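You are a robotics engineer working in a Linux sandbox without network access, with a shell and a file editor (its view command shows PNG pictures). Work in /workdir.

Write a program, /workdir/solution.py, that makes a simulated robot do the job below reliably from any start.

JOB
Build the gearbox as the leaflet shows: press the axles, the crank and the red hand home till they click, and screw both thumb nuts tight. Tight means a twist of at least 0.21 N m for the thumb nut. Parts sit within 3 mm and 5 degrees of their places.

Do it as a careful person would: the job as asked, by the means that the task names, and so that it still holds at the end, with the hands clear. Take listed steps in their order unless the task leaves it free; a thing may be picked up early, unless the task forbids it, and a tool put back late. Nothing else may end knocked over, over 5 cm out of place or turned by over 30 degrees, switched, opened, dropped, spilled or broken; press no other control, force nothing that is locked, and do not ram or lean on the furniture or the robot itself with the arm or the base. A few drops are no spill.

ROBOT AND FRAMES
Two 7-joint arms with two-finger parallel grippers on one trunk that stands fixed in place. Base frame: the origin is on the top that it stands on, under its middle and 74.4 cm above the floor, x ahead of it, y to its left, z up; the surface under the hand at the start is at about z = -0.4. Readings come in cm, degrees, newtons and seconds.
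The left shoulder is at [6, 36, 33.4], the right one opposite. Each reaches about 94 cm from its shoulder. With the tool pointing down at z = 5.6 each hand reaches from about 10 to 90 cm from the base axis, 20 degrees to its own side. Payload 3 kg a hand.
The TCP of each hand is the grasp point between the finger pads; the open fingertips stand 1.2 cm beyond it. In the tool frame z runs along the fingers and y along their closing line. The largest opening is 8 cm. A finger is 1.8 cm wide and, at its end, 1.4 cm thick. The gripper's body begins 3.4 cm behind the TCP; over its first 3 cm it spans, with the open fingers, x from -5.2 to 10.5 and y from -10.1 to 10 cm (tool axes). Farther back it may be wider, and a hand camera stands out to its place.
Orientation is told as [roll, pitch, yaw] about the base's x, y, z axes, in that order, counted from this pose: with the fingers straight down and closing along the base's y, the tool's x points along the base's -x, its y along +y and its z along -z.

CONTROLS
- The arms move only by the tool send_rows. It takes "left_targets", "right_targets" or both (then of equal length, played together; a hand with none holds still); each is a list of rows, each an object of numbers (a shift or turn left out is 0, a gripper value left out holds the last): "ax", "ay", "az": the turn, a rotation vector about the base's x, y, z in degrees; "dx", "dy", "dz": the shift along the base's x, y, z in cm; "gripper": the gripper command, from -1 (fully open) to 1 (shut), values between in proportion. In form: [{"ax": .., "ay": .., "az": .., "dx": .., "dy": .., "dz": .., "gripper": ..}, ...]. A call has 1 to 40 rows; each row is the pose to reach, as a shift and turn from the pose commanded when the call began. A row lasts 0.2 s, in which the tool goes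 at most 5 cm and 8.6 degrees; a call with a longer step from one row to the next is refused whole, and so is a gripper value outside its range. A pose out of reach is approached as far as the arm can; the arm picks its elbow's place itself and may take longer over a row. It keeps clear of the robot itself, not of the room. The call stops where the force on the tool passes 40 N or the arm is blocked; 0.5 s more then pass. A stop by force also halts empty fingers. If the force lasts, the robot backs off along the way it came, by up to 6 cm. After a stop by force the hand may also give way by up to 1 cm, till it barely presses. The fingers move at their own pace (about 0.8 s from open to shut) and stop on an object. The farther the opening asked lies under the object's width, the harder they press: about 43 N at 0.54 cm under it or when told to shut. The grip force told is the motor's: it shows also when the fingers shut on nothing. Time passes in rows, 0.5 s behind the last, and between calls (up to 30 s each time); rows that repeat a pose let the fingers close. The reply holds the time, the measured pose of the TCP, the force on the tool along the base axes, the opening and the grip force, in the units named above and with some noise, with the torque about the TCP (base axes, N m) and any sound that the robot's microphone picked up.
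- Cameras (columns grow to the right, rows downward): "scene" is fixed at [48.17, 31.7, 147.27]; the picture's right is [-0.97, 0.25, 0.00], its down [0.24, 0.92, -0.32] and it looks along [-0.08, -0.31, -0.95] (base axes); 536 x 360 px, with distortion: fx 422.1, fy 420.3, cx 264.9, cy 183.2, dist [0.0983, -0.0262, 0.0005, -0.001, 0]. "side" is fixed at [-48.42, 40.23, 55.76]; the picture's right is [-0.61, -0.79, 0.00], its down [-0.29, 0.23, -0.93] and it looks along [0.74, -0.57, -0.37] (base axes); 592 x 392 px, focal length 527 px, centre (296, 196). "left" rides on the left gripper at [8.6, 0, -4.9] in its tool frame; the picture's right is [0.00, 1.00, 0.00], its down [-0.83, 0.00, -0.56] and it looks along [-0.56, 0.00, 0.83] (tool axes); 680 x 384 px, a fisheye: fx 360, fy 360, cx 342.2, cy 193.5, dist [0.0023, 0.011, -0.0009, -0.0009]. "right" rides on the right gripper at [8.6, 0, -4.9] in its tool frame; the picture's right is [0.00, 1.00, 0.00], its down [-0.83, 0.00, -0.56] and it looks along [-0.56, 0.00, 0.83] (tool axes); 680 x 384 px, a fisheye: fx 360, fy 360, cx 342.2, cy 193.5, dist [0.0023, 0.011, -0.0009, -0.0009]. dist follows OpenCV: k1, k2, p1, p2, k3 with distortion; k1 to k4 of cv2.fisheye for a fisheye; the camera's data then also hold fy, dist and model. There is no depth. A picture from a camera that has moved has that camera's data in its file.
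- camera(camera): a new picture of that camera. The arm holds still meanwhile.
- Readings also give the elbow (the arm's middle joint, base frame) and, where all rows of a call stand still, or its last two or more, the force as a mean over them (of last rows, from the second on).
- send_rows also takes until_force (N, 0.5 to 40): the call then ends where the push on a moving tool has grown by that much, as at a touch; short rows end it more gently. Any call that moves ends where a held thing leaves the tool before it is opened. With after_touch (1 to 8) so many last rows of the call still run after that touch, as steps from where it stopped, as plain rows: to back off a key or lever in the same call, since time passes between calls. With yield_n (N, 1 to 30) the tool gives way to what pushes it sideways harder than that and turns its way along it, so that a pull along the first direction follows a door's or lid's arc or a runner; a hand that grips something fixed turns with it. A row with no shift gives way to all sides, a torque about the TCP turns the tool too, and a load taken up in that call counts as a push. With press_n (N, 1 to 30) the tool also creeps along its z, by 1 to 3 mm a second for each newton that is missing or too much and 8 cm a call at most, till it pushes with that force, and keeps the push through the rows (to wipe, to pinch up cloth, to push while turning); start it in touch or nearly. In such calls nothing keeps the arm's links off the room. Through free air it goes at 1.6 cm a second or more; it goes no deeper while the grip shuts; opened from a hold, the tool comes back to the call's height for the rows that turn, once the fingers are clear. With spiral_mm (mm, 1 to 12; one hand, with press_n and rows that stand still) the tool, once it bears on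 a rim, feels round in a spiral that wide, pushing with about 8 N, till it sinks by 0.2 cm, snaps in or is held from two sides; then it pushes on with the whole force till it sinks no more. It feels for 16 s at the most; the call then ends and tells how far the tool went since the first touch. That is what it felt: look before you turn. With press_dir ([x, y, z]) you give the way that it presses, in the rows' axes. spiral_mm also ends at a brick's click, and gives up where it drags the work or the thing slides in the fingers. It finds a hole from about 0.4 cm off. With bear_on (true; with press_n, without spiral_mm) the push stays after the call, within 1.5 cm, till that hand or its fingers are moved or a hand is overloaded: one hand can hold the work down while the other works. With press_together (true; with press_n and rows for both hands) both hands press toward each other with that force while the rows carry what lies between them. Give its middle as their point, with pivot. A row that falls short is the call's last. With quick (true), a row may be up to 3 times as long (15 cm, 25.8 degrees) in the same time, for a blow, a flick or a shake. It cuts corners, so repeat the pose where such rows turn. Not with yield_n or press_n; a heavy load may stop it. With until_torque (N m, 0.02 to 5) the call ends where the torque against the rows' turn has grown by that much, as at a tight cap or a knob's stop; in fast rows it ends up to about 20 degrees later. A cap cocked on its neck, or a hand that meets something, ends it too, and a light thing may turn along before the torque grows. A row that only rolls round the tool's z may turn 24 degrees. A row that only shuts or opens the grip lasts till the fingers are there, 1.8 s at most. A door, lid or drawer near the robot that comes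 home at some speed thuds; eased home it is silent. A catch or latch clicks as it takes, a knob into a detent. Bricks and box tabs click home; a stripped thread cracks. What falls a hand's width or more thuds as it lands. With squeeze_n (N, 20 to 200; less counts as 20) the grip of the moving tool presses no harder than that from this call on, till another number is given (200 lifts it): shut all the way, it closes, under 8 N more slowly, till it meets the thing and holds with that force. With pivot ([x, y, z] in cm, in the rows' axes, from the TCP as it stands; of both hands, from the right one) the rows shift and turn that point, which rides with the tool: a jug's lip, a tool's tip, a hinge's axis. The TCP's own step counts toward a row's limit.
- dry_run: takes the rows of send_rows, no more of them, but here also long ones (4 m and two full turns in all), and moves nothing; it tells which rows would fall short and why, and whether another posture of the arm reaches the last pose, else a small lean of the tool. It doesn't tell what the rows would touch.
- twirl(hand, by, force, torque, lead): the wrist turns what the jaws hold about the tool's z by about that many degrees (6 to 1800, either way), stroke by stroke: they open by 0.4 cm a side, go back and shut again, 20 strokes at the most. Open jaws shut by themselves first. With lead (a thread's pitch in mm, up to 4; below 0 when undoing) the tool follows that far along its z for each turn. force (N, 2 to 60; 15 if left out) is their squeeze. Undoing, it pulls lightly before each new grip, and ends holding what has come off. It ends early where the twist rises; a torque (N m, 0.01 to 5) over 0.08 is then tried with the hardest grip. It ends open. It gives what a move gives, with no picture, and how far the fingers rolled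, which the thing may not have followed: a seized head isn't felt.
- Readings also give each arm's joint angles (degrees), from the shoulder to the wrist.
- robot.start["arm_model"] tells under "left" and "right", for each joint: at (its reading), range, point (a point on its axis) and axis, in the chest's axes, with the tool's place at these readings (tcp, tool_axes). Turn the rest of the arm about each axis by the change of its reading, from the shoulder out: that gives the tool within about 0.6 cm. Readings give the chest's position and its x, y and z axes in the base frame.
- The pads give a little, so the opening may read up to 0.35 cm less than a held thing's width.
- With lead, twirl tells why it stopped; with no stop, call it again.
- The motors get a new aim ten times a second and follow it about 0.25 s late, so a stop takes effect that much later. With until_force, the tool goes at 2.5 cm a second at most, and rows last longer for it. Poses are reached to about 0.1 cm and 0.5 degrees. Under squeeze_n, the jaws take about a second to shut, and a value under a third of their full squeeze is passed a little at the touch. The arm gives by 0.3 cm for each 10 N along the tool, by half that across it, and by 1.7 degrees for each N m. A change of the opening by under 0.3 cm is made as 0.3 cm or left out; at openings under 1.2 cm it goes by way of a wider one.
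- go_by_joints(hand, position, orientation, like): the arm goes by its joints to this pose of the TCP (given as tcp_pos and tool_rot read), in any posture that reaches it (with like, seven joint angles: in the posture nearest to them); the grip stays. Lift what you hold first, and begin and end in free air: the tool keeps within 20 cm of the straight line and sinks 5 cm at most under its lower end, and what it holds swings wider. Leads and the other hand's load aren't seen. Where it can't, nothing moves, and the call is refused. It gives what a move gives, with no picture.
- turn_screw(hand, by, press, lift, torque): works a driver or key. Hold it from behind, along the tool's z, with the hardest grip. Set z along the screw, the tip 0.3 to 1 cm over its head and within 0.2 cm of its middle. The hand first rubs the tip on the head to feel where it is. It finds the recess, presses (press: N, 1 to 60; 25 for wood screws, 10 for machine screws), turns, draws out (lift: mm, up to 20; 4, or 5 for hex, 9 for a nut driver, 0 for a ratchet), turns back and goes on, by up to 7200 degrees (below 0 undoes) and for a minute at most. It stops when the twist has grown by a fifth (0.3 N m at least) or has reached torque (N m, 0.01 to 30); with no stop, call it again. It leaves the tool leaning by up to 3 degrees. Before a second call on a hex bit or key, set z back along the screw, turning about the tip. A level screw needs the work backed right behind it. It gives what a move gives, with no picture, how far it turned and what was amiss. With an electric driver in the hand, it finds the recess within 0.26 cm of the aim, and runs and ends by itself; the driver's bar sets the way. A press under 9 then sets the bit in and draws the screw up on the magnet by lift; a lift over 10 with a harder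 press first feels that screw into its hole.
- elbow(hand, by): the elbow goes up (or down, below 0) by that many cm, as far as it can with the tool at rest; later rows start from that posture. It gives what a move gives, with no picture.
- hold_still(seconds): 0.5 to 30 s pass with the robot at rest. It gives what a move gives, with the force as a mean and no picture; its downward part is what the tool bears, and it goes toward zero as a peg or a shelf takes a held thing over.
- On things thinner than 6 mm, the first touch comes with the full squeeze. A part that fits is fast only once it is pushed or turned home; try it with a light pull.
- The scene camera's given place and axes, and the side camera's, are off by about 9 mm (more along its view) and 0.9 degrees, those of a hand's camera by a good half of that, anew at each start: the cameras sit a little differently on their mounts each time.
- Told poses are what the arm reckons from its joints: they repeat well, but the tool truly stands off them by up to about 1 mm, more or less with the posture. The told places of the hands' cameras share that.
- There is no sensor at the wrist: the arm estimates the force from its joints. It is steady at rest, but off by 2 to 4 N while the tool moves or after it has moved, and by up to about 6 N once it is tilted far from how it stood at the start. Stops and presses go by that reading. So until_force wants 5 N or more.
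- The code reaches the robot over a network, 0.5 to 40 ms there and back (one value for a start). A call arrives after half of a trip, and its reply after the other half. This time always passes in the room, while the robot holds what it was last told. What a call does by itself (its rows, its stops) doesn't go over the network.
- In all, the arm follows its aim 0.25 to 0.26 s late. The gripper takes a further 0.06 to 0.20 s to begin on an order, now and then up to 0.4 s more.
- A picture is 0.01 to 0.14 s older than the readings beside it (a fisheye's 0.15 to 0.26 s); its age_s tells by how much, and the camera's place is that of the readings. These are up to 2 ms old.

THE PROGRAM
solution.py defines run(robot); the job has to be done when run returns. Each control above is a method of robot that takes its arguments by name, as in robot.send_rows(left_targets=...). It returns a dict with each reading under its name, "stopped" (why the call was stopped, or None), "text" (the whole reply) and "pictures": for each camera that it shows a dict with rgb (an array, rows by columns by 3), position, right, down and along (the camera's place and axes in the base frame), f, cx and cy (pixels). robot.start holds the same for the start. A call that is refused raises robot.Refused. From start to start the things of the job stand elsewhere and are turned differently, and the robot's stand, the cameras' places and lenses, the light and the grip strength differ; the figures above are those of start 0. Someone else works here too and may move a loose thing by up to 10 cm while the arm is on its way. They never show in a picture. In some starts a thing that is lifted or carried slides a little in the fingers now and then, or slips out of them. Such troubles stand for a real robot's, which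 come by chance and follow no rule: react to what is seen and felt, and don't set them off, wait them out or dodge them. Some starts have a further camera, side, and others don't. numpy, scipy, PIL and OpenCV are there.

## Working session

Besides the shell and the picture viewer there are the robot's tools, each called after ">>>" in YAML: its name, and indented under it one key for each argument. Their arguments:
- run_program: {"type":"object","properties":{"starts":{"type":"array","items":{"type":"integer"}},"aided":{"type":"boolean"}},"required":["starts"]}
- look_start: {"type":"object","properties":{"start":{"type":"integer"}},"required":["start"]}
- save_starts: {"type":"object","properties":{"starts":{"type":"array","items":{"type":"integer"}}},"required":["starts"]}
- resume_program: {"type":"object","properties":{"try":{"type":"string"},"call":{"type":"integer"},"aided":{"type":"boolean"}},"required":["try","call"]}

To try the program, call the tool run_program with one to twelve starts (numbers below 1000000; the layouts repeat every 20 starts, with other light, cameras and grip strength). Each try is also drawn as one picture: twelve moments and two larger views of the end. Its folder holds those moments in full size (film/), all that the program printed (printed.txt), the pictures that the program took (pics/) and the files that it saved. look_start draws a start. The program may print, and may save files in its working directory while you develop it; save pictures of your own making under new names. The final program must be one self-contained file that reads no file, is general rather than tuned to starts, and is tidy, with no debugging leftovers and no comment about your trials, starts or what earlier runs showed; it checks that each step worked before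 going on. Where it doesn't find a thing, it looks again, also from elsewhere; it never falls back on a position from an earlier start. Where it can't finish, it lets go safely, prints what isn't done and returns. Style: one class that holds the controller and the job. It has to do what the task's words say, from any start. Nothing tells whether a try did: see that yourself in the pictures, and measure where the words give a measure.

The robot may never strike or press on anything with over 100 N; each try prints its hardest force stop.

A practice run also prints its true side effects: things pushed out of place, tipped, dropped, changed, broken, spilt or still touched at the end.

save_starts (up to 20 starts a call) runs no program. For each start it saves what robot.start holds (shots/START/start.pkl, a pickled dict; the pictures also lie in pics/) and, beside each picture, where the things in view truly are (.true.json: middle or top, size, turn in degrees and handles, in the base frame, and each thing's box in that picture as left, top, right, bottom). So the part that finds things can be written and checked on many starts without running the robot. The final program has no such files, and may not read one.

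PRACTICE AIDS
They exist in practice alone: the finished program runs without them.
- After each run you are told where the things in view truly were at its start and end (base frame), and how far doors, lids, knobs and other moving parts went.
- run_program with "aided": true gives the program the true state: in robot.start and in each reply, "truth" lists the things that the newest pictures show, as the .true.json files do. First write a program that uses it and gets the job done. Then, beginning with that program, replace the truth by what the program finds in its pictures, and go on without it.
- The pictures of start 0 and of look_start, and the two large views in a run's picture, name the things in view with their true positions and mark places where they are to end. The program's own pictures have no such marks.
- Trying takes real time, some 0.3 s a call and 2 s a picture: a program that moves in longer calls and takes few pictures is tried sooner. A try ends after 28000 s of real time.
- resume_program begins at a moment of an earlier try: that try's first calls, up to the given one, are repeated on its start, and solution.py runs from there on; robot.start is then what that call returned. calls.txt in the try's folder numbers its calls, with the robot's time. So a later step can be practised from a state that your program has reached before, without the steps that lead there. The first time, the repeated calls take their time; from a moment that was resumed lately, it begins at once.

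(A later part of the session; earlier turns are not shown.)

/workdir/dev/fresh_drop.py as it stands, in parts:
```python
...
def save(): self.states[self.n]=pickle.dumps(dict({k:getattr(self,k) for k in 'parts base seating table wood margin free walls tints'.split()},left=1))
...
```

```bash
cd /workdir; cat src/30_kin.py
```

```text
    # ================================================================== geometry
    @staticmethod
    def pose(at=(0, 0, 0), yaw=0.0, pitch=0.0, roll=0.0):
        matrix = np.eye(4)
        matrix[:3, :3] = Rotation.from_euler("xyz", (roll, pitch, yaw), degrees=True).as_matrix()
        matrix[:3, 3] = at
        return matrix

    @staticmethod
    def shifted(pose, by):
        moved = pose.copy()
        moved[:3, 3] += by
        return moved

    @classmethod
    def raised(cls, pose, by):
        return cls.shifted(pose, (0, 0, by))

    @staticmethod
    def apply(pose, points):
        return np.asarray(points, float) @ pose[:3, :3].T + pose[:3, 3]

    @staticmethod
    def heading(vector):
        return float(np.degrees(np.arctan2(vector[1], vector[0])))

    @staticmethod
    def toward(angle):
        return np.array([np.cos(np.radians(angle)), np.sin(np.radians(angle)), 0.0])

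    @staticmethod
    def wrap(angle, period=360.0):
        return (angle + period / 2) % period - period / 2

    @staticmethod
    def apart(first, second):
        """Distance of two places as seen from above."""
        return float(np.hypot(first[0] - second[0], first[1] - second[1]))

    # ================================================================== kinematics
    def frames(self, hand, joints):
        """Frames of the shoulder, the seven links and the tool, for each row of joint readings."""
        angles = np.radians(np.atleast_2d(joints) * self.JOINT_SIGN[hand] + self.JOINT_ZERO)
        chain = [np.tile(self.shifted(np.eye(4), self.shoulder[hand]), (len(angles), 1, 1))]
        for angle, (length, twist, offset) in zip(angles.T, self.LINKS):
            flat = 1 - abs(twist)
            turn = np.tile(np.eye(4), (len(angles), 1, 1))
            turn[:, 0, 0] = turn[:, 1, 1] = np.cos(angle)
            turn[:, 1, 0], turn[:, 0, 1], turn[:, 2, 3] = np.sin(angle), -np.sin(angle), offset
            link = np.array([[1, 0, 0, length], [0, flat, -twist, 0], [0, twist, flat, 0], [0, 0, 0, 1]])
            chain.append(chain[-1] @ link @ turn)
        chain.append(chain[-1] @ self.raised(np.diag([-1.0, -1, 1, 1]), self.TOOL_LENGTH))
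        return np.stack(chain, 1)

    def postures(self, hand, tool):
        """All postures for a tool pose, by branch and by the swing of the wrist about the tool's axis.

        Returns their joint readings (NaN where there is none) and their swings; 0 is the plain posture.
        """
        upper, bend, fore, crook = self.LINKS[2][2], self.LINKS[3][0], self.LINKS[4][2], self.LINKS[6][0]
        axis = tool[:3, 2]
        line = tool[:3, 3] - self.TOOL_LENGTH * axis - self.shoulder[hand]
        plain = np.cross(axis, (-line[1], line[0], 0))
        plain /= np.linalg.norm(plain)
        swing = np.radians(np.arange(-180, 180, 5))[:, None]
        x6 = np.cos(swing) * plain + np.sin(swing) * np.cross(axis, plain)
        wrist = line - crook * x6
        first, second = np.hypot(upper, bend), np.hypot(fore, bend)

        def dot(a, b):
            return (a * b).sum(-1, keepdims=True)

        found = []
        with np.errstate(invalid="ignore"):
            q4 = (np.arccos((first ** 2 + second ** 2 - dot(wrist, wrist)) / (2 * first * second))
                  - np.pi - np.arctan2(bend, upper) - np.arctan2(bend, fore))
            across = upper * np.sin(q4) + bend * np.cos(q4) - bend
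            along = upper * np.cos(q4) - bend * np.sin(q4) + fore
            out, up = dot(wrist, x6), -dot(wrist, axis)
            q7 = np.arctan2(dot(x6, tool[:3, 1]), -dot(x6, tool[:3, 0]))
            for flip, mirror in product((1, -1), repeat=2):
                q6 = (np.arctan2(out, up) + flip * np.arccos(along / np.hypot(out, up))) % (2 * np.pi)
                y4, x5 = np.sin(q6) * x6 - np.cos(q6) * axis, np.cos(q6) * x6 + np.sin(q6) * axis
                x4 = (wrist - along * y4) / across
                q5 = np.arctan2(-dot(x5, np.cross(x4, y4)), dot(x5, x4))
                x3, z3 = np.cos(q4) * x4 - np.sin(q4) * y4, np.sin(q4) * x4 + np.cos(q4) * y4
                q1, q2 = np.arctan2(mirror * z3[:, 1:2], mirror * z3[:, :1]), mirror * np.arccos(z3[:, 2:])
                y2 = np.hstack([-np.sin(q1), np.cos(q1), 0 * q1])
                q3 = np.arctan2(dot(x3, y2), dot(x3, np.cross(y2, z3)))
                found.append(np.hstack([q1, q2, q3, q4, q5, q6, q7]))
        joints = (np.degrees(np.vstack(found)) - self.JOINT_ZERO) * self.JOINT_SIGN[hand]
        middle = self.limits[hand][6].mean()
        joints[:, 6] = middle + self.wrap(joints[:, 6] - middle)
        return joints, np.tile(np.degrees(swing[:, 0]), 4)

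    def slack(self, hand, joints):
        """How far each joint is from its nearer end."""
        return np.minimum(joints - self.limits[hand][:, 0], self.limits[hand][:, 1] - joints)

    def joints(self, hand):
        return np.array(self.state[f"{hand}_joint angles"], float)

    def tool(self, hand):
        return self.pose(self.state[f"{hand}_tcp_pos"], *self.state[f"{hand}_tool_rot"][::-1]) @ self.DOWN

    def opening(self, hand):
        return float(self.state[f"{hand}_opening"])

    def force(self, hand):
        return np.array(self.state[f"{hand}_ft_force"], float)

    def other(self, hand):
        return self.HANDS[hand == self.HANDS[0]]

    # ================================================================== collision checks
    def tool_balls(self, tools, opening, load=()):
        """Balls over the gripper, its fingers and its load, for each tool pose."""
        finger = np.array([(-0.3, 0.7, 0.45, 0.75), (0.3, 0.7, 0.45, 0.75), (0, 1.0, -0.7, 1.0), (0, 1.7, -2.4, 1.2)])
        finger[:, 1] += opening / 2
        local = np.vstack([self.PALM, finger, finger * (1, -1, 1, 1), np.reshape(load, (-1, 4))])
        centres = np.einsum("nij,bj->nbi", tools[:, :3, :3], local[:, :3]) + tools[:, None, :3, 3]
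        return centres, local[:, 3]

    def arm_balls(self, frames):
        links = frames[:, self.ARM[:, 0].astype(int)]
        return np.einsum("nbij,bj->nbi", links[..., :3, :3], self.ARM[:, 1:4]) + links[..., :3, 3], self.ARM[:, 4]

    def robot_balls(self, hand, joints):
        """Rows of centre and radius that cover an arm in one posture, with room to spare round what moves."""
        frames = self.frames(hand, joints)
        (arm, arm_radii), (tool, tool_radii) = self.arm_balls(frames), self.tool_balls(frames[:, -1], 8.0)
        return np.vstack([np.c_[arm[0], arm_radii + 1.2 * (self.ARM[:, 0] > 0)], np.c_[tool[0], tool_radii + 1.2]])

    @staticmethod
    def ball_gap(centres, radii, others, other_radii):
        offsets = centres[:, :, None] - others[..., None, :, :]
        return (np.sqrt(np.einsum("...i,...i", offsets, offsets)) - radii[:, None] - other_radii).min((1, 2))

    @staticmethod
    def block_gaps(points, blocks):
        x, y, yaw, half_length, half_width, rounding, top = blocks.T
        dx, dy = points[:, :1] - x, points[:, 1:2] - y
        cos, sin = np.cos(np.radians(yaw)), np.sin(np.radians(yaw))
        beside = np.hypot(np.maximum(np.abs(dx * cos + dy * sin) - half_length, 0),
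                          np.maximum(np.abs(dy * cos - dx * sin) - half_width, 0)) - rounding
        return np.hypot(np.maximum(beside, 0), np.maximum(points[:, 2:] - top, 0)).min(1, initial=99)

    def drum_gap(self, centres, radii):
        """Least distance of each set of balls from the drums round the arms' feet."""
        offset, radius, bottom, top = self.DRUM
        beside = np.min([np.linalg.norm(centres[..., :2] - self.shoulder[hand][:2] - (offset, -offset * side), axis=2)
                         for hand, side in self.SIDE.items()], 0) - radius
        return (np.hypot(beside.clip(0), centres[..., 2] - centres[..., 2].clip(bottom, top)) - radii).min(1)

    def room_gap(self, centres, radii, blocks):
        """Least distance of each set of balls from the table, the walls, the leaflet and the things."""
        height = centres[..., 2] - self.table
        feet = centres[..., :2] - self.LEAN * height[..., None] * self.backward
        leaflet = np.maximum(0.93 * self.margin[self.cells(feet)] - 0.7 - 0.05 * height, height - self.LEAFLET_TOP)
        gaps = np.min([height + 0.3, leaflet, -(centres[..., :2] @ self.walls[:, :2].T + self.walls[:, 2]).max(-1)], 0)
        if len(blocks):
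            low = centres[..., 2] - radii < blocks[:, -1].max() + 4
            gaps[low] = np.minimum(gaps[low], self.block_gaps(centres[low], blocks))
        return (gaps - radii).min(1)

    def clearance(self, hand, joints, scene, opening, load=()):
        """For each posture, the room to spare between several pairs of things: below zero they might touch."""
        frames = self.frames(hand, joints)
        arm, arm_radii = self.arm_balls(frames)
        tool, tool_radii = self.tool_balls(frames[:, -1], opening, load)
        link = self.ARM[:, 0]
        trunk, outer, wrist = link <= 2, link >= 3, link >= 5
        other, mast = ((balls[:, :3], balls[:, 3]) for balls in (scene.balls, self.MAST))
        return np.column_stack([
            self.drum_gap(tool, tool_radii) * 2,
            self.room_gap(tool, tool_radii, scene.blocks) - 0.2,
            self.room_gap(arm[:, outer], arm_radii[outer], scene.blocks) - 1.5,
            self.ball_gap(tool, tool_radii, arm[:, trunk], arm_radii[trunk]) - 1.6,
            self.ball_gap(arm[:, wrist], arm_radii[wrist], arm[:, trunk], arm_radii[trunk]) - 2.0,
            self.ball_gap(tool, tool_radii, *other) - 1.6,
            self.ball_gap(arm[:, outer], arm_radii[outer], *other) - 2.3,
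            self.ball_gap(tool, tool_radii, *mast) + 0.3,
            self.ball_gap(arm[:, outer], arm_radii[outer], *mast) - 1.0])

    def scene(self, hand, blocks=None):
        """What an arm has to keep clear of: the things and the other arm, or some blocks and that arm parked."""
        other = self.other(hand)
        if blocks is None:
            return SimpleNamespace(balls=self.robot_balls(other, self.joints(other)), blocks=self.blocks())
        return SimpleNamespace(balls=self.robot_balls(other, self.rest_posture(other)), blocks=blocks)

    def widen_room(self, places):
        """The room is convex, so everything between places known to be free is free too."""
        points = np.vstack([self.free, places])
        hull = ConvexHull(points)
        self.free = points[hull.vertices]
        self.walls = hull.equations - (0, 0, 2.0)
        lengths = np.linalg.norm(points[hull.simplices[:, 0]] - points[hull.simplices[:, 1]], axis=1)
        self.backward = self.walls[(lengths * (self.walls[:, 0] > 0.7)).argmax(), :2]

    # ================================================================== planning
    def rest_posture(self, hand):
        """The arm drawn in and up, and turned as far away from the other as the walls allow."""
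        postures = np.array([(inward, -30, 0, 90, 0, 130, 0) for inward in range(-40, 41, 10)], float)
        room = self.room_gap(*self.tool_balls(self.frames(hand, postures)[:, -1], 8.0), ())
        return postures[np.minimum(room, 3).argmax()]

    def usable(self, hand, joints):
        """Which postures keep away from the joints' ends, from a stretched elbow and from a flipped wrist."""
        return (self.slack(hand, joints).min(1) > 1.5) & (joints[:, 3] > 38) & (np.abs(joints[:, 4]) < 110)

    def nearest_posture(self, hand, tool, like):
        joints = self.postures(hand, tool)[0]
        joints = joints[self.usable(hand, joints)]
        return joints[np.abs(joints - like).sum(1).argmin()] if len(joints) else None

    def trace(self, hand, joints, tools, scene, opening):
        """The postures in which an arm follows some tool poses, as far as it can."""
        postures = [joints]
        for tool in tools:
            joints = self.nearest_posture(hand, tool, joints)
            if (joints is None or np.abs(joints - postures[-1]).max() > 35
                    or self.clearance(hand, joints, scene, opening).min() < 0):
                break
            postures.append(joints)
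        return postures[1:]

    def stations(self, hand, options, blocks=None):
        """Yields those options whose short way the tool can follow, the easiest first.

        Each gets its hand, the postures at the head and the end of its way, and a cost for strain and tight room.
        """
        rated, scene, done = [], self.scene(hand, blocks), set()
        fixed = np.vstack([scene.balls + (0, 0, 0, 1.8), self.MAST])
        for option in options:
            centres, radii = self.tool_balls(np.array(option.way), option.opening)
            if self.drum_gap(centres, radii).min() < 0 or self.room_gap(centres, radii, scene.blocks).min() < 0.2:
                continue
            room = min((self.block_gaps(centres[-1], scene.blocks) - radii).min(),
                       self.ball_gap(centres, radii, fixed[:, :3], fixed[:, 3]).min() / 6)
            joints, swing = self.postures(hand, option.way[-1])
            strain = (np.minimum(np.abs(swing) / 20, 2.5) + np.abs(joints[:, 2]) / 120
                      + np.maximum(1 - self.slack(hand, joints) / (12, 12, 12, 5, 12, 8, 25), 0).sum(1)
                      + np.maximum(65 - joints[:, 3], 0) / 20 + 1.5 * np.clip(1 - room, 0, 1)
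                      + sum(np.maximum(1.5 - np.abs(joints - barred).max(1) / 30, 0) for barred in self.barred[hand]))
            cost = option.cost + strain + np.abs(joints - self.joints(hand)).max(1) / 900
            order = np.flatnonzero(self.usable(hand, joints) & (strain < self.MOST_STRAIN))
            order = order[cost[order].argsort()]
            rated += [(cost[order[rank]], option, joints[order[rank]])
                      for rank in (0, 1, 4, 7, 12) if rank < len(order)]
        for cost, option, joints in sorted(rated, key=lambda row: row[0]):
            postures = [] if id(option) in done else self.trace(hand, joints, option.way[::-1], scene, option.opening)
            if len(postures) == len(option.way):
                done.add(id(option))
                yield SimpleNamespace(**{**vars(option), "cost": cost}, hand=hand, joints=postures[-1], ending=joints)

    def both_stations(self, options, blocks):
        """Yields the stations of both hands for some options, the easiest and nearest first."""
        return merge(*(self.stations(hand, options, blocks) for hand in self.HANDS), key=lambda station: (
            station.cost + np.linalg.norm((self.tool(station.hand) - station.way[0])[:3, 3]) / 80))

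    def joint_gaps(self, postures, others):
        return np.linalg.norm((postures - others) * self.JOINT_WEIGHT, axis=-1)

    def roomy(self, hand, postures, room_in):
        """Which postures are fit to be passed through on a route."""
        return (room_in(postures).min(1) > 1.0) & (self.slack(hand, postures).min(1) > 2) & (postures[:, 3] > 35)

    def passable(self, first, second, room_in):
        """Whether a straight joint move keeps well clear, or near its ends about as clear as those are."""
        share = np.linspace(0, 1, int(self.joint_gaps(first, second) / 2) + 12)[:, None]
        room = room_in(first + share * (second - first))
        return (room >= np.minimum(np.minimum(room[0] + 2 * share, room[-1] + 2 * (1 - share)) - 0.4, 1.5)).all()

    def detours(self, hand, start, goal):
        """Postures that may serve between two others: the arm drawn in, the tool raised, and random ones."""
        postures, mix = [], self.random.random((120, 1))
        for end in (start, goal):
            tool = self.frames(hand, end)[0, -1]
            facing = self.heading(tool[:3, 3] - self.shoulder[hand])
            for (lean, fold), spin in product(((-8, 140), (-5, 115), (-30, 140), (20, 105), (3, 143), (12, 128)),
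                                              (start[6], goal[6])):
                postures.append([-self.SIDE[hand] * facing, lean, 0, fold, 0, 180 - lean - fold, spin])
            for out, up in product((-10, 0, 6, 12), (0, 7, 14)):
                near = self.nearest_posture(hand, self.shifted(tool, self.toward(facing) * out + (0, 0, up)), end)
                if near is not None and (out or up):
                    postures.append(near)
        return [*postures, *(start + mix * (goal - start) + self.random.normal(0, 22, (120, 7)))]

    def escape(self, hand, posture, room_in):
        """Postures that wind from a tight one to the arm's rest, found by growing a random tree."""
        rest, tips, paths = self.rest_posture(hand), [posture], [[]]
        for turn in range(4000):
            aim = self.random.uniform(*self.limits[hand].T) if turn % 3 else self.random.normal(rest, 25)
            gaps = self.joint_gaps(np.array(tips), aim)
            near = gaps.argmin()
            tip = tips[near] + (aim - tips[near]) * min(self.random.uniform(10, 45) / gaps[near], 1)
            if self.roomy(hand, tip[None], room_in) and self.passable(tips[near], tip, room_in):
                tips.append(tip)
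                paths.append(paths[near] + [tip])
                if self.passable(tip, rest, room_in):
                    return paths[-1] + [rest]
        return []

    def shortest(self, hand, goal, postures, room_in):
        """The shortest passable route from here to a goal by way of some postures; it keeps a load low."""
        postures = np.reshape(postures, (-1, 7))
        nodes = np.vstack([self.joints(hand), goal, postures[self.roomy(hand, postures, room_in)]])
        length = self.joint_gaps(nodes[:, None], nodes) + 15 + 10 * np.maximum(3 - room_in(nodes).min(1), 0)
        length += 3 * np.maximum(self.frames(hand, nodes)[:, -1, 2, 3] - 18, 0) * self.carries(hand)
        cleared = set()
        for _ in range(400):
            before = dijkstra(length, indices=0, return_predecessors=True)[1]
            if before[1] < 0:
                break
            path = [1]
            while path[0]:
                path.insert(0, before[path[0]])
            for a, b in zip(path, path[1:]):
                if (a, b) not in cleared and not self.passable(nodes[a], nodes[b], room_in):
                    length[a, b] = length[b, a] = 0
                    break
                cleared.add((a, b))
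            else:
                return list(nodes[path])
        return []

    def route(self, hand, goal):
        """Postures that lead from here to the goal by straight joint moves without touching anything, if any do."""
        start, load = self.joints(hand), self.load.balls if self.carries(hand) else ()
        room_in = partial(self.clearance, hand, scene=self.scene(hand), opening=self.opening(hand), load=load)
        return self.shortest(hand, goal, self.detours(hand, start, goal), room_in) or self.shortest(
            hand, goal, self.escape(hand, start, room_in) + self.escape(hand, goal, room_in), room_in)

    # ================================================================== moves
    def call(self, control, **arguments):
        """Runs one of the robot's controls, keeps its readings, listens for a click and watches a carried part."""
        self.state = getattr(self.robot, control)(**arguments)
        self.clicked |= bool(re.search("snap|click", str(self.state.get("heard"))))
        if self.load:
            hand, part = self.load.hand, self.load.part
            if abs(self.opening(hand) - self.load.width) > 0.4:
                self.aim[hand], self.load.width = self.tool(hand), self.opening(hand)
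                self.load = self.load if self.squeezes(hand) else None
                raise self.Setback(f"the {part.name} slipped", part)
            if self.squeezes(hand):
                part.pose = self.tool(hand) @ self.load.held

    def squeezes(self, hand):
        return self.opening(hand) > 0.3 and self.state[f"{hand}_finger_force"] > 5

    def carries(self, hand):
        return bool(self.load) and self.load.hand == hand

    def go_to(self, stations):
        """Takes an arm to the first of some stations that it gets to, with the other arm out of the way."""
        for station in islice(stations, 4):
            hand = station.hand
            if not self.carries(hand) and abs(self.opening(hand) - station.opening) > 0.15:
                if any(self.room_gap(*self.tool_balls(self.tool(hand)[None], opening), self.blocks()) < 0
                       for opening in np.linspace(self.opening(hand), station.opening, 5)):
                    self.move(hand, self.raised(self.aim[hand], 5))
                self.grip(hand, station.opening)
            self.park(self.other(hand))
            if self.travel(hand, station.joints):
                return station
            self.barred[hand].append(station.ending)
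            if not self.carries(hand):
                self.park(hand)
        raise self.Setback("the arm did not get there")

    def travel(self, hand, goal):
        """Takes an arm to a posture through free air; tells whether it got there."""
        if np.abs(goal - self.joints(hand)).max() < 0.3:
            return True
        route = self.route(hand, goal)
        for start, end in zip(route, route[1:]):
            before = self.joints(hand)
            if not self.swing(hand, start, end):
                self.swing(hand, self.joints(hand), before)
                return False
            self.trail[hand].append(before)
        return len(route) > 0

    def swing(self, hand, start, end, halvings=3):
        """One straight joint move, made in halves if the tool's path bulges or sags, or is long under a load.

        If the robot refuses it, or the arm has strayed into another posture, the tool follows the same path in rows.
        """
        tools = self.frames(hand, np.linspace(start, end, int(np.abs(end - start).sum() / 3) + 2))[:, -1]
        path, middle = tools[:, :3, 3], (start + end) / 2
        bulge = np.linalg.norm(path - np.linspace(path[0], path[-1], len(path)), axis=1).max()
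        if halvings and (bulge > 16 or path[:, 2].min() < path[[0, -1], 2].min() - 3.5
                         or self.carries(hand) and self.apart(path[0], path[-1]) > 25):
            return self.swing(hand, start, middle, halvings - 1) and self.swing(hand, middle, end, halvings - 1)
        if np.abs(self.joints(hand) - start).max() < 10:
            turn = Rotation.from_matrix((tools[-1] @ self.DOWN)[:3, :3]).as_euler("xyz", degrees=True)
            with suppress(self.robot.Refused):
                self.call("go_by_joints", hand=hand, position=path[-1].tolist(), orientation=turn.tolist(),
                          like=end.tolist())
                return self.arrived(hand, tools[-1])
        return all(self.follow(hand, tools[first:first + 40]) for first in range(1, len(tools), 40))

    def arrived(self, hand, goal):
        """Whether the last move reached its goal; notes the pose from which the next rows count."""
        miss = np.linalg.norm(self.tool(hand)[:3, 3] - goal[:3, 3])
        there = not self.state["stopped"] and miss < 0.3 + self.GIVE * np.linalg.norm(self.force(hand))
        self.aim[hand] = goal if there else self.tool(hand)
        return there

    def park(self, hand):
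        """Takes an arm to its rest, if need be back through the postures by which it came."""
        rest = self.rest_posture(hand)
        for posture in self.trail[hand][:-7:-1]:
            if np.abs(self.joints(hand) - rest).max() < 5 or self.travel(hand, rest):
                break
            self.travel(hand, posture)

    @staticmethod
    def difference(goal, start):
        """The shift and the turn that lead from one pose to another."""
        turn = Rotation.from_matrix(goal[:3, :3] @ start[:3, :3].T).as_rotvec(degrees=True)
        return np.r_[goal[:3, 3] - start[:3, 3], turn]

    def rows(self, hand, poses):
        ways = (self.difference(pose, self.aim[hand]).tolist() for pose in poses)
        return {f"{hand}_targets": [dict(zip(("dx", "dy", "dz", "ax", "ay", "az"), way)) for way in ways]}

    def follow(self, hand, poses, **options):
        """Leads the tool through some poses, one for each row; tells whether it got to the last."""
        self.call("send_rows", **self.rows(hand, poses), **options)
        return self.arrived(hand, poses[-1])

    def move(self, hand, goal, pace=2.5, **options):
        """Moves the tool straight to a pose, so far in each row; tells whether it got there."""
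        start, way = self.aim[hand], self.difference(goal, self.aim[hand])
        count = int(np.clip(np.ceil(max(np.linalg.norm(way[:3]) / pace, np.linalg.norm(way[3:]) / 8)), 1, 40))
        there = self.follow(hand, [self.nudged(start, way * (row + 1) / count) for row in range(count)], **options)
        if "on the row's line" in (self.state["stopped"] or ""):
            gone = self.difference(self.tool(hand), start)[:3] @ way[:3] / max(way[:3] @ way[:3], 1e-4)
            self.aim[hand] = self.nudged(start, way * np.clip(gone, 0, 1))
        return there

    def above(self, hand, pose):
        return self.tool(hand)[2, 3] - pose[2, 3]

    def lower(self, hand, goal, pace, force=7):
        """Goes down to a pose, unless a touch stops the tool twice at one height; returns how far over it that is."""
        last = np.inf
        for _ in range(8):
            if self.move(hand, goal, pace, until_force=force) or self.above(hand, goal) > last - 0.1:
                break
            last = self.above(hand, goal)
            self.move(hand, self.raised(goal, last + 0.25))
        return self.above(hand, goal)

    def grip(self, hand, opening, **options):
        self.call("send_rows", **{f"{hand}_targets": [{"gripper": float(np.clip(1 - opening / 4, -1, 1))}]}, **options)
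```

```bash
cd /workdir; cat > /tmp/ends.py <<'E'
from PIL import Image, ImageDraw
import glob
ss=[125,126,127,128,130,132,140,141,142,143,144]
ims=[]
for s in ss:
    f=sorted(glob.glob(f'runs/060_start{s}/film/*.png'))[-1]
    im=Image.open(f).convert('RGB'); print(im.size)
    im=im.resize((536,360))
    ImageDraw.Draw(im).text((3,3),str(s),fill=(255,255,0))
    ims.append(im)
W=Image.new('RGB',(536*3,360*4))
for i,im in enumerate(ims): W.paste(im,((i%3)*536,(i//3)*360))
W.save('v/ends060.png')
E
python3 /tmp/ends.py
```

```text
(640, 400)
(640, 400)
(640, 400)
(640, 400)
(640, 400)
(640, 400)
(640, 400)
(640, 400)
(640, 400)
(640, 400)
(640, 400)
```

View /workdir/v/ends060.png

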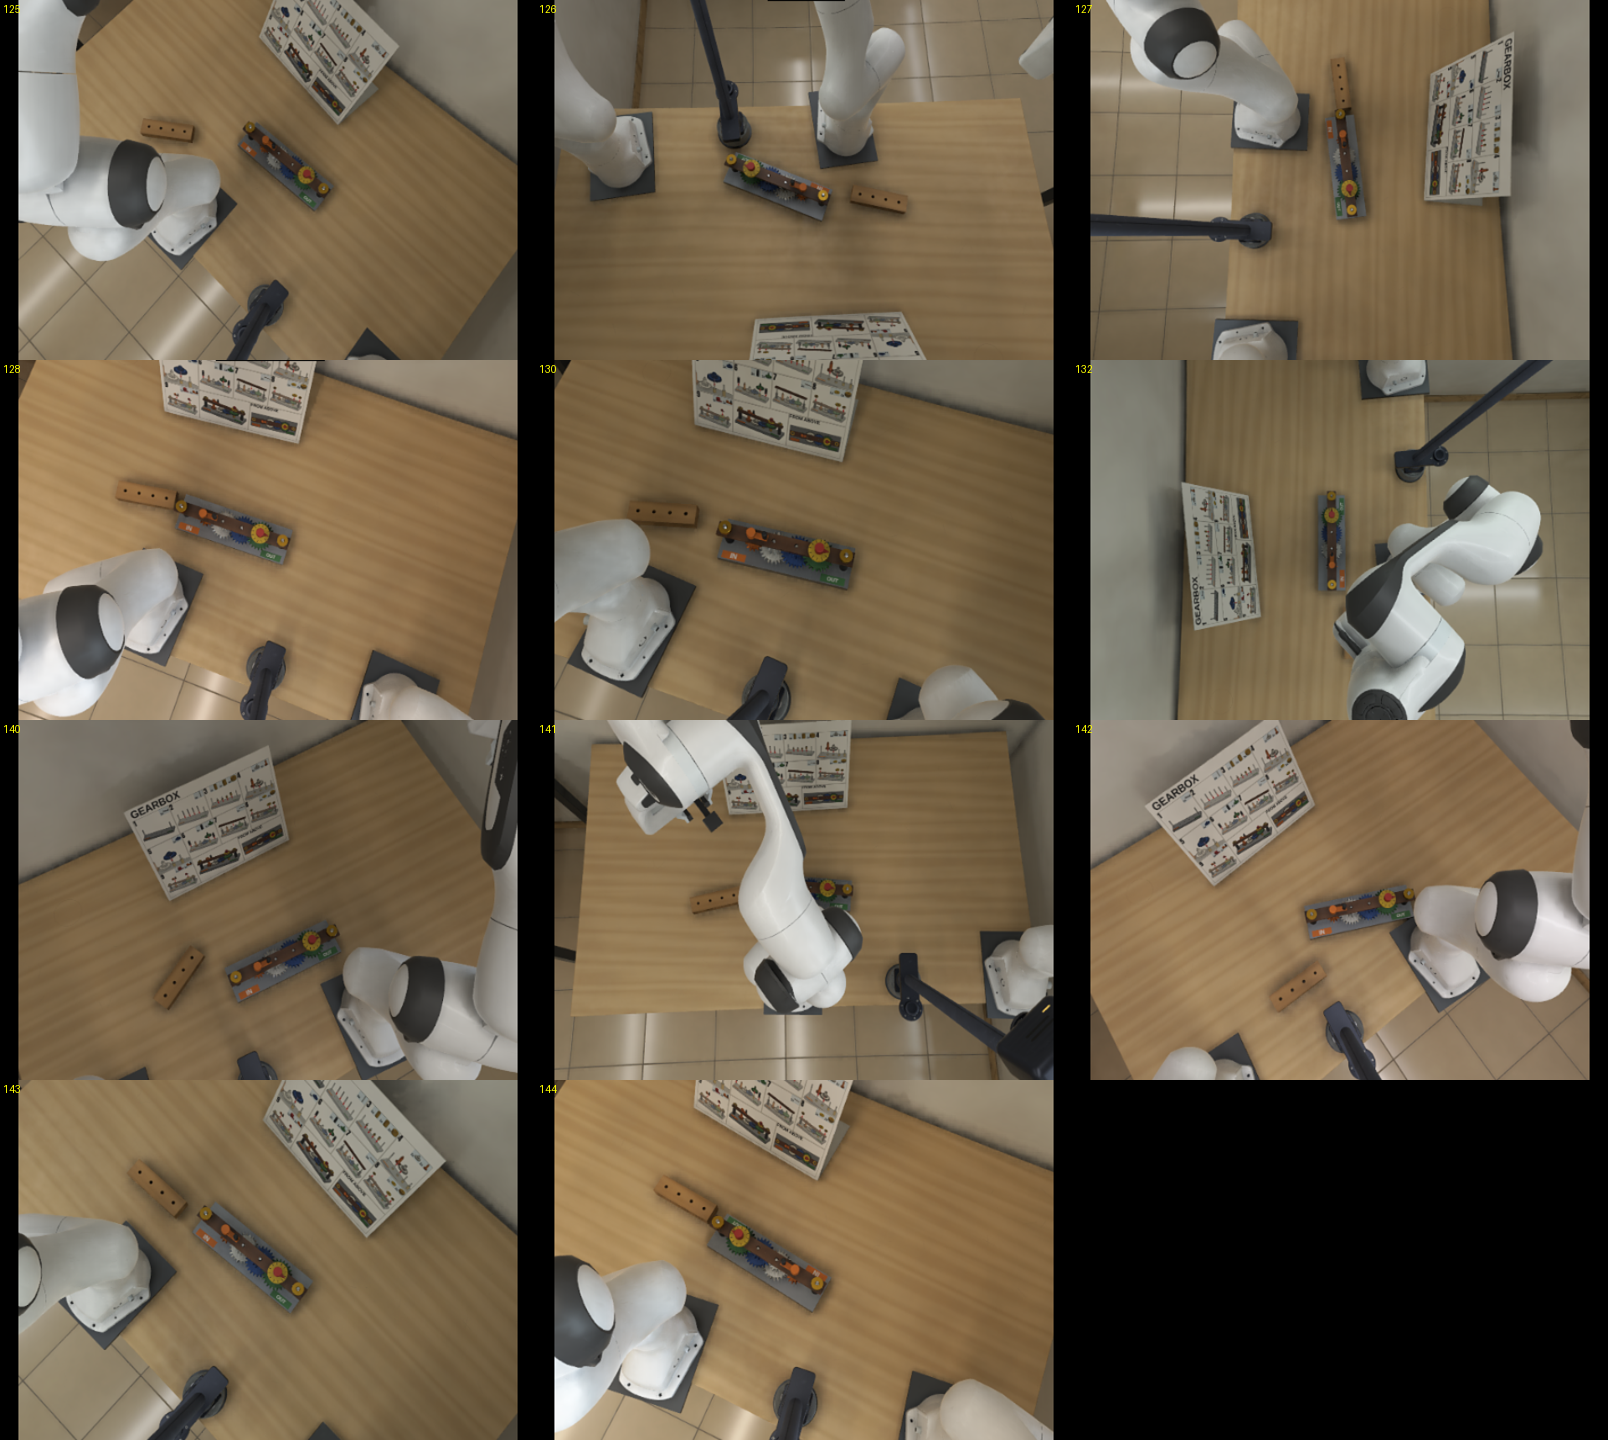

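```bash
cd /workdir; wc -l runs/060_start131/calls.txt; head -c 1500 runs/060_start131/calls.txt; echo; cat dev/raw.py; ls runs | tr '\n' ' '
```

```text
533 runs/060_start131/calls.txt
1 1.3 s hold_still
2 1.3 s camera
3 2.5 s hold_still
4 2.5 s camera
5 4.9 s go_by_joints
6 6.1 s hold_still
7 6.2 s camera
8 8.4 s go_by_joints
9 9.7 s hold_still
10 9.7 s camera
11 11.3 s go_by_joints
12 13.8 s go_by_joints
13 16.0 s go_by_joints
14 17.2 s hold_still
15 17.2 s camera
16 18.9 s go_by_joints
17 20.1 s hold_still
18 20.1 s camera
19 21.7 s go_by_joints
20 23.0 s hold_still
21 23.0 s camera
22 24.9 s go_by_joints
23 26.2 s hold_still
24 26.2 s camera
25 27.8 s go_by_joints
26 29.0 s hold_still
27 29.0 s camera
28 31.7 s go_by_joints
29 32.9 s hold_still
30 32.9 s camera
31 34.5 s go_by_joints
32 35.7 s hold_still
33 35.8 s camera
34 37.5 s go_by_joints
35 38.7 s hold_still
36 38.7 s camera
37 41.4 s go_by_joints
38 44.2 s go_by_joints
39 45.4 s hold_still
40 45.4 s camera
41 47.2 s go_by_joints
42 48.4 s hold_still
43 48.4 s camera
44 50.0 s go_by_joints
45 51.3 s hold_still
46 51.3 s camera
47 57.4 s go_by_joints
48 58.6 s hold_still
49 58.6 s camera
50 61.0 s go_by_joints
51 64.1 s go_by_joints
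52 65.3 s hold_still
53 65.3 s camera
54 67.7 s go_by_joints
55 70.5 s go_by_joints
56 72.4 s go_by_joints
57 74.3 s go_by_joints
58 75.5 s hold_still
59 75.5 s camera
60 78.5 s go_by_joints
61 79.7 s hold_still
62 79.7 s camera
63 82.6 s go_by_joints
64 83.8 s hold_still
65 83.8 s camera
66 86.7 s go_by_joints
67 87.9 s hold_still
68 87.9 s camera
69 90.2 s send_rows
70 91.5 s go_by_joints
71 92.8 s hold_still
72 92.8 s camera
73 95.1 s send_rows
74 98.2 s send_rows
75
from replay import *
def rawload(run):
    g,_=load('050_start42'); L=[]
    fs=sorted((f for f in glob.glob(f'/workdir/runs/{run}/pics/*.png') if not os.path.basename(f).startswith('000')),key=lambda f:int(os.path.basename(f).split('_')[0]))
    M=np.eye(4); a=np.arctan2(.5623,.827); M[:3]=np.transpose([(0,1,0),(-np.cos(a),0,-np.sin(a)),(-np.sin(a),0,np.cos(a)),(8.6,0,-4.9)])
    for f in fs:
        p=json.load(open(f[:-3]+'json')); T=np.eye(4); T[:3]=np.transpose([p[k] for k in('right','down','along','position')])
        n,h=os.path.basename(f)[:-4].split('_')
        L.append(dict(n=int(n),hand=h,tool=T@np.linalg.inv(M),opening=8,pic=p,file=f))
    return g,L
def rawsurvey(run,table=None):
    g,L=rawload(run); V={}
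    st=pickle.load(open(f'/workdir/shots/{int(run.split("start")[1])%20}/start.pkl','rb'))
    rb=Rb(); rb.start=st; g=GearboxBuilder(rb)
    for l in L[:30]: V[l['n']]=mk(g,l)
    vs=list(V.values()); high=[v for v in vs[4:] if abs(v.tool[2,3]-33)<.5]; close=[v for v in vs[4:] if abs(v.tool[2,3]-16)<.3][:8]
    for v in vs[:4]+high: g.chart(v)
    g.outline_unknown(); own={h:[v for v in high if v.hand==h] for h in g.HANDS}
    for h in g.HANDS: g.calibrate(h,own[h],[])
    g.base=max(g.candidates(high,'base',False),key=lambda p:p.belief); g.parts=[g.base]
    for h in g.HANDS[::-1]: g.calibrate(h,own[h][:4],[v for v in close if v.hand==h])
    g.table=g.base.pose[2,3] if table is None else table
    for h in g.HANDS: g.base.pose[2,3]=g.table; g.calibrate(h,own[h][:4],[v for v in close if v.hand==h],.02)
    return g,{l['n']:l for l in L},high
def built(g,k):
    for s in g.steps[:k]:
        p=g.part(s.name,g.base.pose@g.seat(s),1); p.seat=g.seat(s); g.parts.append(p)
def show(g,p): return f'{p[:3,3].round(2)} {g.heading(p[:3,0]):.2f}'
002_start0 003_start3 004_start3 005_start3 006_start18 007_start18 008_start16 009_start3 010_start0 010_start1 010_start10 010_start11 010_start12 010_start2 010_start3 010_start4 010_start5 010_start6 010_start7 010_start8 011_start13 011_start14 011_start15 011_start16 011_start17 011_start18 011_start19 012_start6 013_start3 014_start0 015_start10 015_start4 016_start0 017_start0 017_start16 017_start18 018_start0 019_start0 020_start0 021_start0 022_start0 023_start0 024_start0 025_start0 026_start10 026_start18 027_start20 027_start21 027_start22 027_start23 027_start24 027_start25 027_start26 027_start27 027_start28 027_start30 027_start31 027_start32 028_start33 028_start34 028_start35 028_start36 028_start37 028_start38 028_start39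 029_start41 029_start43 029_start48 029_start57 030_start22 030_start23 030_start24 030_start25 031_start25 032_start31 034_start20 034_start3 035_start10 035_start16 035_start4 036_start10 036_start16 036_start4 037_start31 038_start3 039_start10 039_start16 039_start18 039_start21 039_start23 039_start24 039_start25 039_start35 039_start36 039_start41 040_start3 041_start12 041_start13 041_start15 041_start16 041_start18 041_start2 041_start21 041_start41 041_start5 041_start6 042_start12 042_start13 042_start15 042_start16 042_start18 042_start21 042_start36 042_start7 043_start100 043_start101 043_start102 043_start103 043_start104 043_start105 043_start106 043_start107 043_start108 043_start110 043_start111 043_start112 044_start31 045_start31 046_start31 047_start107 047_start31 048_start107 048_start31 049_start31 050_start40 050_start42 050_start51 050_start55 050_start56 050_start58 051_start51 052_start113 052_start114 052_start115 052_start116 052_start117 052_start118 052_start119 052_start120 052_start121 052_start122 052_start123 052_start124 053_start114 053_start117 053_start119 059_start1022 059_start1071 059_start1085 059_start71 060_start125 060_start126 060_start127 060_start128 060_start130 060_start131 060_start132 060_start140 060_start141 060_start142 060_start143 060_start144 
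```

```bash
cd /workdir; cat runs/060_start131/printed.txt | uniq -c; awk '{printf "%s:%s:%s ", $1,$2,substr($4,1,4)}' runs/060_start131/calls.txt | fold -w 200; echo; ls runs/060_start131/pics/*.png | wc -l
```

```text
      3 Setback: no hand got at the short collar.
      2 The axle has clicked home.
      1 Setback: the axle slipped.
      2 The axle has clicked home.
      1 The short collar is in place.
     24 Setback: no hand got at the short collar.
      1 Stopped: too many tries at the short collar. Not done: short collar, medium collar, tall collar, pinion, white gear, blue gear, green gear, sleeve, sleeve, bridge, ring, nut, nut, crank, red hand.
1:1.3:hold 2:1.3:came 3:2.5:hold 4:2.5:came 5:4.9:go_b 6:6.1:hold 7:6.2:came 8:8.4:go_b 9:9.7:hold 10:9.7:came 11:11.3:go_b 12:13.8:go_b 13:16.0:go_b 14:17.2:hold 15:17.2:came 16:18.9:go_b 17:20.1:hol
d 18:20.1:came 19:21.7:go_b 20:23.0:hold 21:23.0:came 22:24.9:go_b 23:26.2:hold 24:26.2:came 25:27.8:go_b 26:29.0:hold 27:29.0:came 28:31.7:go_b 29:32.9:hold 30:32.9:came 31:34.5:go_b 32:35.7:hold 33:
35.8:came 34:37.5:go_b 35:38.7:hold 36:38.7:came 37:41.4:go_b 38:44.2:go_b 39:45.4:hold 40:45.4:came 41:47.2:go_b 42:48.4:hold 43:48.4:came 44:50.0:go_b 45:51.3:hold 46:51.3:came 47:57.4:go_b 48:58.6:
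hold 49:58.6:came 50:61.0:go_b 51:64.1:go_b 52:65.3:hold 53:65.3:came 54:67.7:go_b 55:70.5:go_b 56:72.4:go_b 57:74.3:go_b 58:75.5:hold 59:75.5:came 60:78.5:go_b 61:79.7:hold 62:79.7:came 63:82.6:go_b 
64:83.8:hold 65:83.8:came 66:86.7:go_b 67:87.9:hold 68:87.9:came 69:90.2:send 70:91.5:go_b 71:92.8:hold 72:92.8:came 73:95.1:send 74:98.2:send 75:99.0:send 76:100.6:send 77:101.8:send 78:114.6:send 79
:116.3:go_b 80:117.5:hold 81:117.5:came 82:137.6:send 83:140.5:go_b 84:143.3:go_b 85:145.5:go_b 86:148.2:go_b 87:149.4:hold 88:149.5:came 89:151.6:send 90:153.4:send 91:154.5:send 92:156.0:send 93:156
.9:send 94:159.7:go_b 95:161.4:go_b 96:162.3:send 97:164.8:send 98:165.7:send 99:166.6:send 100:167.8:send 101:198.9:send 102:200.5:go_b 103:202.1:go_b 104:203.2:send 105:205.9:send 106:206.7:send 107
:208.5:send 108:209.7:send 109:211.8:send 110:212.5:send 111:213.2:send 112:214.1:send 113:216.8:go_b 114:218.1:go_b 115:219.4:go_b 116:221.4:go_b 117:223.5:go_b 118:224.7:hold 119:224.7:came 120:226.
8:go_b 121:229.4:go_b 122:230.6:hold 123:230.6:came 124:237.3:go_b 125:239.8:go_b 126:244.6:go_b 127:246.1:go_b 128:247.7:go_b 129:249.9:go_b 130:253.4:go_b 131:254.6:hold 132:254.6:came 133:265.1:sen
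d 134:275.0:go_b 135:277.0:go_b 136:279.1:go_b 137:282.4:go_b 138:283.9:go_b 139:285.1:hold 140:285.2:came 141:287.4:send 142:289.4:send 143:290.3:send 144:292.0:send 145:292.9:send 146:295.3:go_b 147
:297.4:go_b 148:298.4:send 149:300.9:send 150:301.8:send 151:302.7:send 152:303.8:send 153:335.9:go_b 154:338.9:go_b 155:341.2:go_b 156:343.1:go_b 157:345.3:go_b 158:346.6:send 159:348.6:send 160:349.
4:send 161:351.0:send 162:352.1:send 163:355.3:send 164:356.0:send 165:356.7:send 166:357.6:send 167:363.0:go_b 168:364.2:hold 169:364.2:came 170:366.6:go_b 171:367.8:hold 172:367.8:came 173:372.6:go_
b 174:373.8:hold 175:373.8:came 176:379.8:go_b 177:381.0:hold 178:381.0:came 179:382.5:send 180:385.4:go_b 181:388.3:go_b 182:391.4:go_b 183:393.8:go_b 184:395.0:hold 185:395.0:came 186:430.4:go_b 187
:432.3:go_b 188:434.2:send 189:436.5:send 190:437.2:send 191:439.1:send 192:440.3:send 193:443.4:send 194:444.1:send 195:444.8:send 196:445.5:send 197:448.5:go_b 198:450.0:go_b 199:451.2:hold 200:451.
2:came 201:453.5:go_b 202:456.0:go_b 203:460.5:go_b 204:461.7:hold 205:461.7:came 206:465.5:go_b 207:466.7:hold 208:466.7:came 209:498.2:send 210:501.1:go_b 211:503.9:go_b 212:505.5:go_b 213:508.0:go_
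b 214:509.2:hold 215:509.2:came 216:511.3:send 217:513.9:send 218:514.8:send 219:516.9:send 220:517.8:send 221:521.7:go_b 222:522.6:go_b 223:523.8:hold 224:523.8:came 225:524.6:send 226:526.5:send 227
:530.3:send 228:531.0:send 229:532.9:send 230:533.6:send 231:534.3:send 232:538.5:send 233:539.6:send 234:542.5:send 235:544.2:send 236:545.4:send 237:548.6:send 238:551.8:go_b 239:553.3:go_b 240:555.
6:go_b 241:556.8:hold 242:556.8:came 243:559.0:send 244:561.3:send 245:562.4:send 246:564.5:send 247:565.5:send 248:567.0:go_b 249:568.5:go_b 250:569.7:hold 251:569.7:came 252:570.5:send 253:572.2:sen
d 254:576.1:send 255:577.2:send 256:579.5:send 257:580.5:send 258:581.6:send 259:583.9:send 260:586.2:go_b 261:587.4:hold 262:587.4:came 263:589.6:send 264:591.9:send 265:593.0:send 266:594.9:send 267
:596.5:send 268:598.5:go_b 269:599.7:hold 270:599.8:came 271:602.7:go_b 272:604.0:hold 273:604.0:came 274:606.7:go_b 275:607.9:hold 276:607.9:came 277:609.1:go_b 278:610.3:hold 279:610.3:came 280:613.
1:go_b 281:614.3:hold 282:614.3:came 283:617.3:go_b 284:618.5:hold 285:618.5:came 286:620.7:send 287:622.7:go_b 288:623.9:hold 289:623.9:came 290:626.0:send 291:628.4:send 292:629.3:send 293:631.4:sen
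d 294:632.3:send 295:633.8:go_b 296:635.2:go_b 297:636.4:hold 298:636.4:came 299:637.3:send 300:639.2:send 301:643.1:send 302:644.3:send 303:646.5:send 304:647.5:send 305:648.6:send 306:650.5:send 307
:652.3:go_b 308:653.5:hold 309:653.6:came 310:655.7:send 311:658.0:send 312:659.1:send 313:661.3:send 314:662.2:send 315:663.9:go_b 316:665.5:go_b 317:666.8:hold 318:666.8:came 319:667.5:send 320:669.
2:send 321:673.2:send 322:674.4:send 323:675.1:send 324:676.3:send 325:679.2:send 326:680.1:send 327:681.3:send 328:683.1:send 329:684.8:go_b 330:686.6:go_b 331:689.1:go_b 332:690.8:go_b 333:692.0:hol
d 334:692.0:came 335:694.9:send 336:696.6:send 337:697.7:send 338:699.2:send 339:700.2:send 340:702.3:go_b 341:703.5:hold 342:703.6:came 343:704.3:send 344:706.2:send 345:710.8:send 346:714.7:send 347
:715.6:send 348:717.3:send 349:718.5:hold 350:718.5:came 351:731.1:send 352:735.6:go_b 353:736.9:hold 354:736.9:came 355:738.5:go_b 356:740.9:go_b 357:742.1:hold 358:742.1:came 359:754.8:go_b 360:756.
0:go_b 361:757.3:hold 362:757.3:came 363:759.9:go_b 364:762.2:go_b 365:763.4:hold 366:763.4:came 367:776.9:go_b 368:778.1:hold 369:778.1:came 370:779.9:go_b 371:783.0:go_b 372:784.2:hold 373:784.2:cam
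e 374:797.5:go_b 375:798.8:go_b 376:800.0:hold 377:800.0:came 378:802.2:go_b 379:803.8:go_b 380:805.0:hold 381:805.0:came 382:818.5:go_b 383:819.8:hold 384:819.8:came 385:823.0:go_b 386:824.5:go_b 387
:825.7:hold 388:825.7:came 389:838.7:go_b 390:839.9:go_b 391:841.1:hold 392:841.2:came 393:843.2:go_b 394:845.2:go_b 395:846.4:hold 396:846.4:came 397:859.7:go_b 398:861.0:hold 399:861.0:came 400:863.
3:go_b 401:864.9:go_b 402:866.1:hold 403:866.1:came 404:878.7:go_b 405:879.9:go_b 406:881.1:hold 407:881.2:came 408:882.9:go_b 409:885.7:go_b 410:887.0:hold 411:887.0:came 412:900.5:go_b 413:901.7:hol
d 414:901.7:came 415:903.8:go_b 416:907.2:go_b 417:908.4:hold 418:908.4:came 419:921.1:go_b 420:922.4:go_b 421:923.6:hold 422:923.6:came 423:926.0:go_b 424:927.4:go_b 425:928.6:hold 426:928.6:came 427
:941.9:go_b 428:943.1:hold 429:943.1:came 430:944.7:go_b 431:947.8:go_b 432:949.0:hold 433:949.0:came 434:962.5:go_b 435:963.7:go_b 436:964.9:hold 437:965.0:came 438:966.8:go_b 439:969.0:go_b 440:970.
2:hold 441:970.2:came 442:984.2:go_b 443:985.4:hold 444:985.4:came 445:988.0:go_b 446:989.5:go_b 447:990.7:hold 448:990.7:came 449:1004.0:go_b 450:1005.3:go_b 451:1006.5:hold 452:1006.5:came 453:1008.
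5:go_b 454:1011.5:go_b 455:1012.7:hold 456:1012.7:came 457:1026.5:go_b 458:1027.7:hold 459:1027.7:came 460:1029.6:go_b 461:1031.6:go_b 462:1032.9:hold 463:1032.9:came 464:1046.4:go_b 465:1047.7:go_b 4
66:1048.9:hold 467:1048.9:came 468:1051.4:go_b 469:1052.8:go_b 470:1054.1:hold 471:1054.1:came 472:1067.7:go_b 473:1068.9:hold 474:1069.0:came 475:1070.6:go_b 476:1073.7:go_b 477:1074.9:hold 478:1074.
9:came 479:1088.1:go_b 480:1089.3:go_b 481:1090.6:hold 482:1090.6:came 483:1092.9:go_b 484:1094.6:go_b 485:1095.9:hold 486:1095.9:came 487:1110.5:go_b 488:1111.8:hold 489:1111.8:came 490:1114.2:go_b 4
91:1115.7:go_b 492:1116.9:hold 493:1116.9:came 494:1131.5:go_b 495:1132.8:go_b 496:1134.0:hold 497:1134.0:came 498:1136.4:go_b 499:1138.5:go_b 500:1139.7:hold 501:1139.7:came 502:1154.9:go_b 503:1156.
1:hold 504:1156.1:came 505:1159.3:go_b 506:1160.8:go_b 507:1162.1:hold 508:1162.1:came 509:1176.9:go_b 510:1178.2:go_b 511:1179.4:hold 512:1179.4:came 513:1181.6:go_b 514:1184.1:go_b 515:1185.3:hold 5
16:1185.4:came 517:1200.9:go_b 518:1202.1:hold 519:1202.1:came 520:1204.5:go_b 521:1207.6:go_b 522:1208.8:hold 523:1208.9:came 524:1223.3:go_b 525:1224.3:go_b 526:1225.5:hold 527:1225.5:came 528:1227.
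8:go_b 529:1229.7:go_b 530:1230.9:hold 531:1230.9:came 532:1235.4:go_b 533:1238.0:go_b 
106
```

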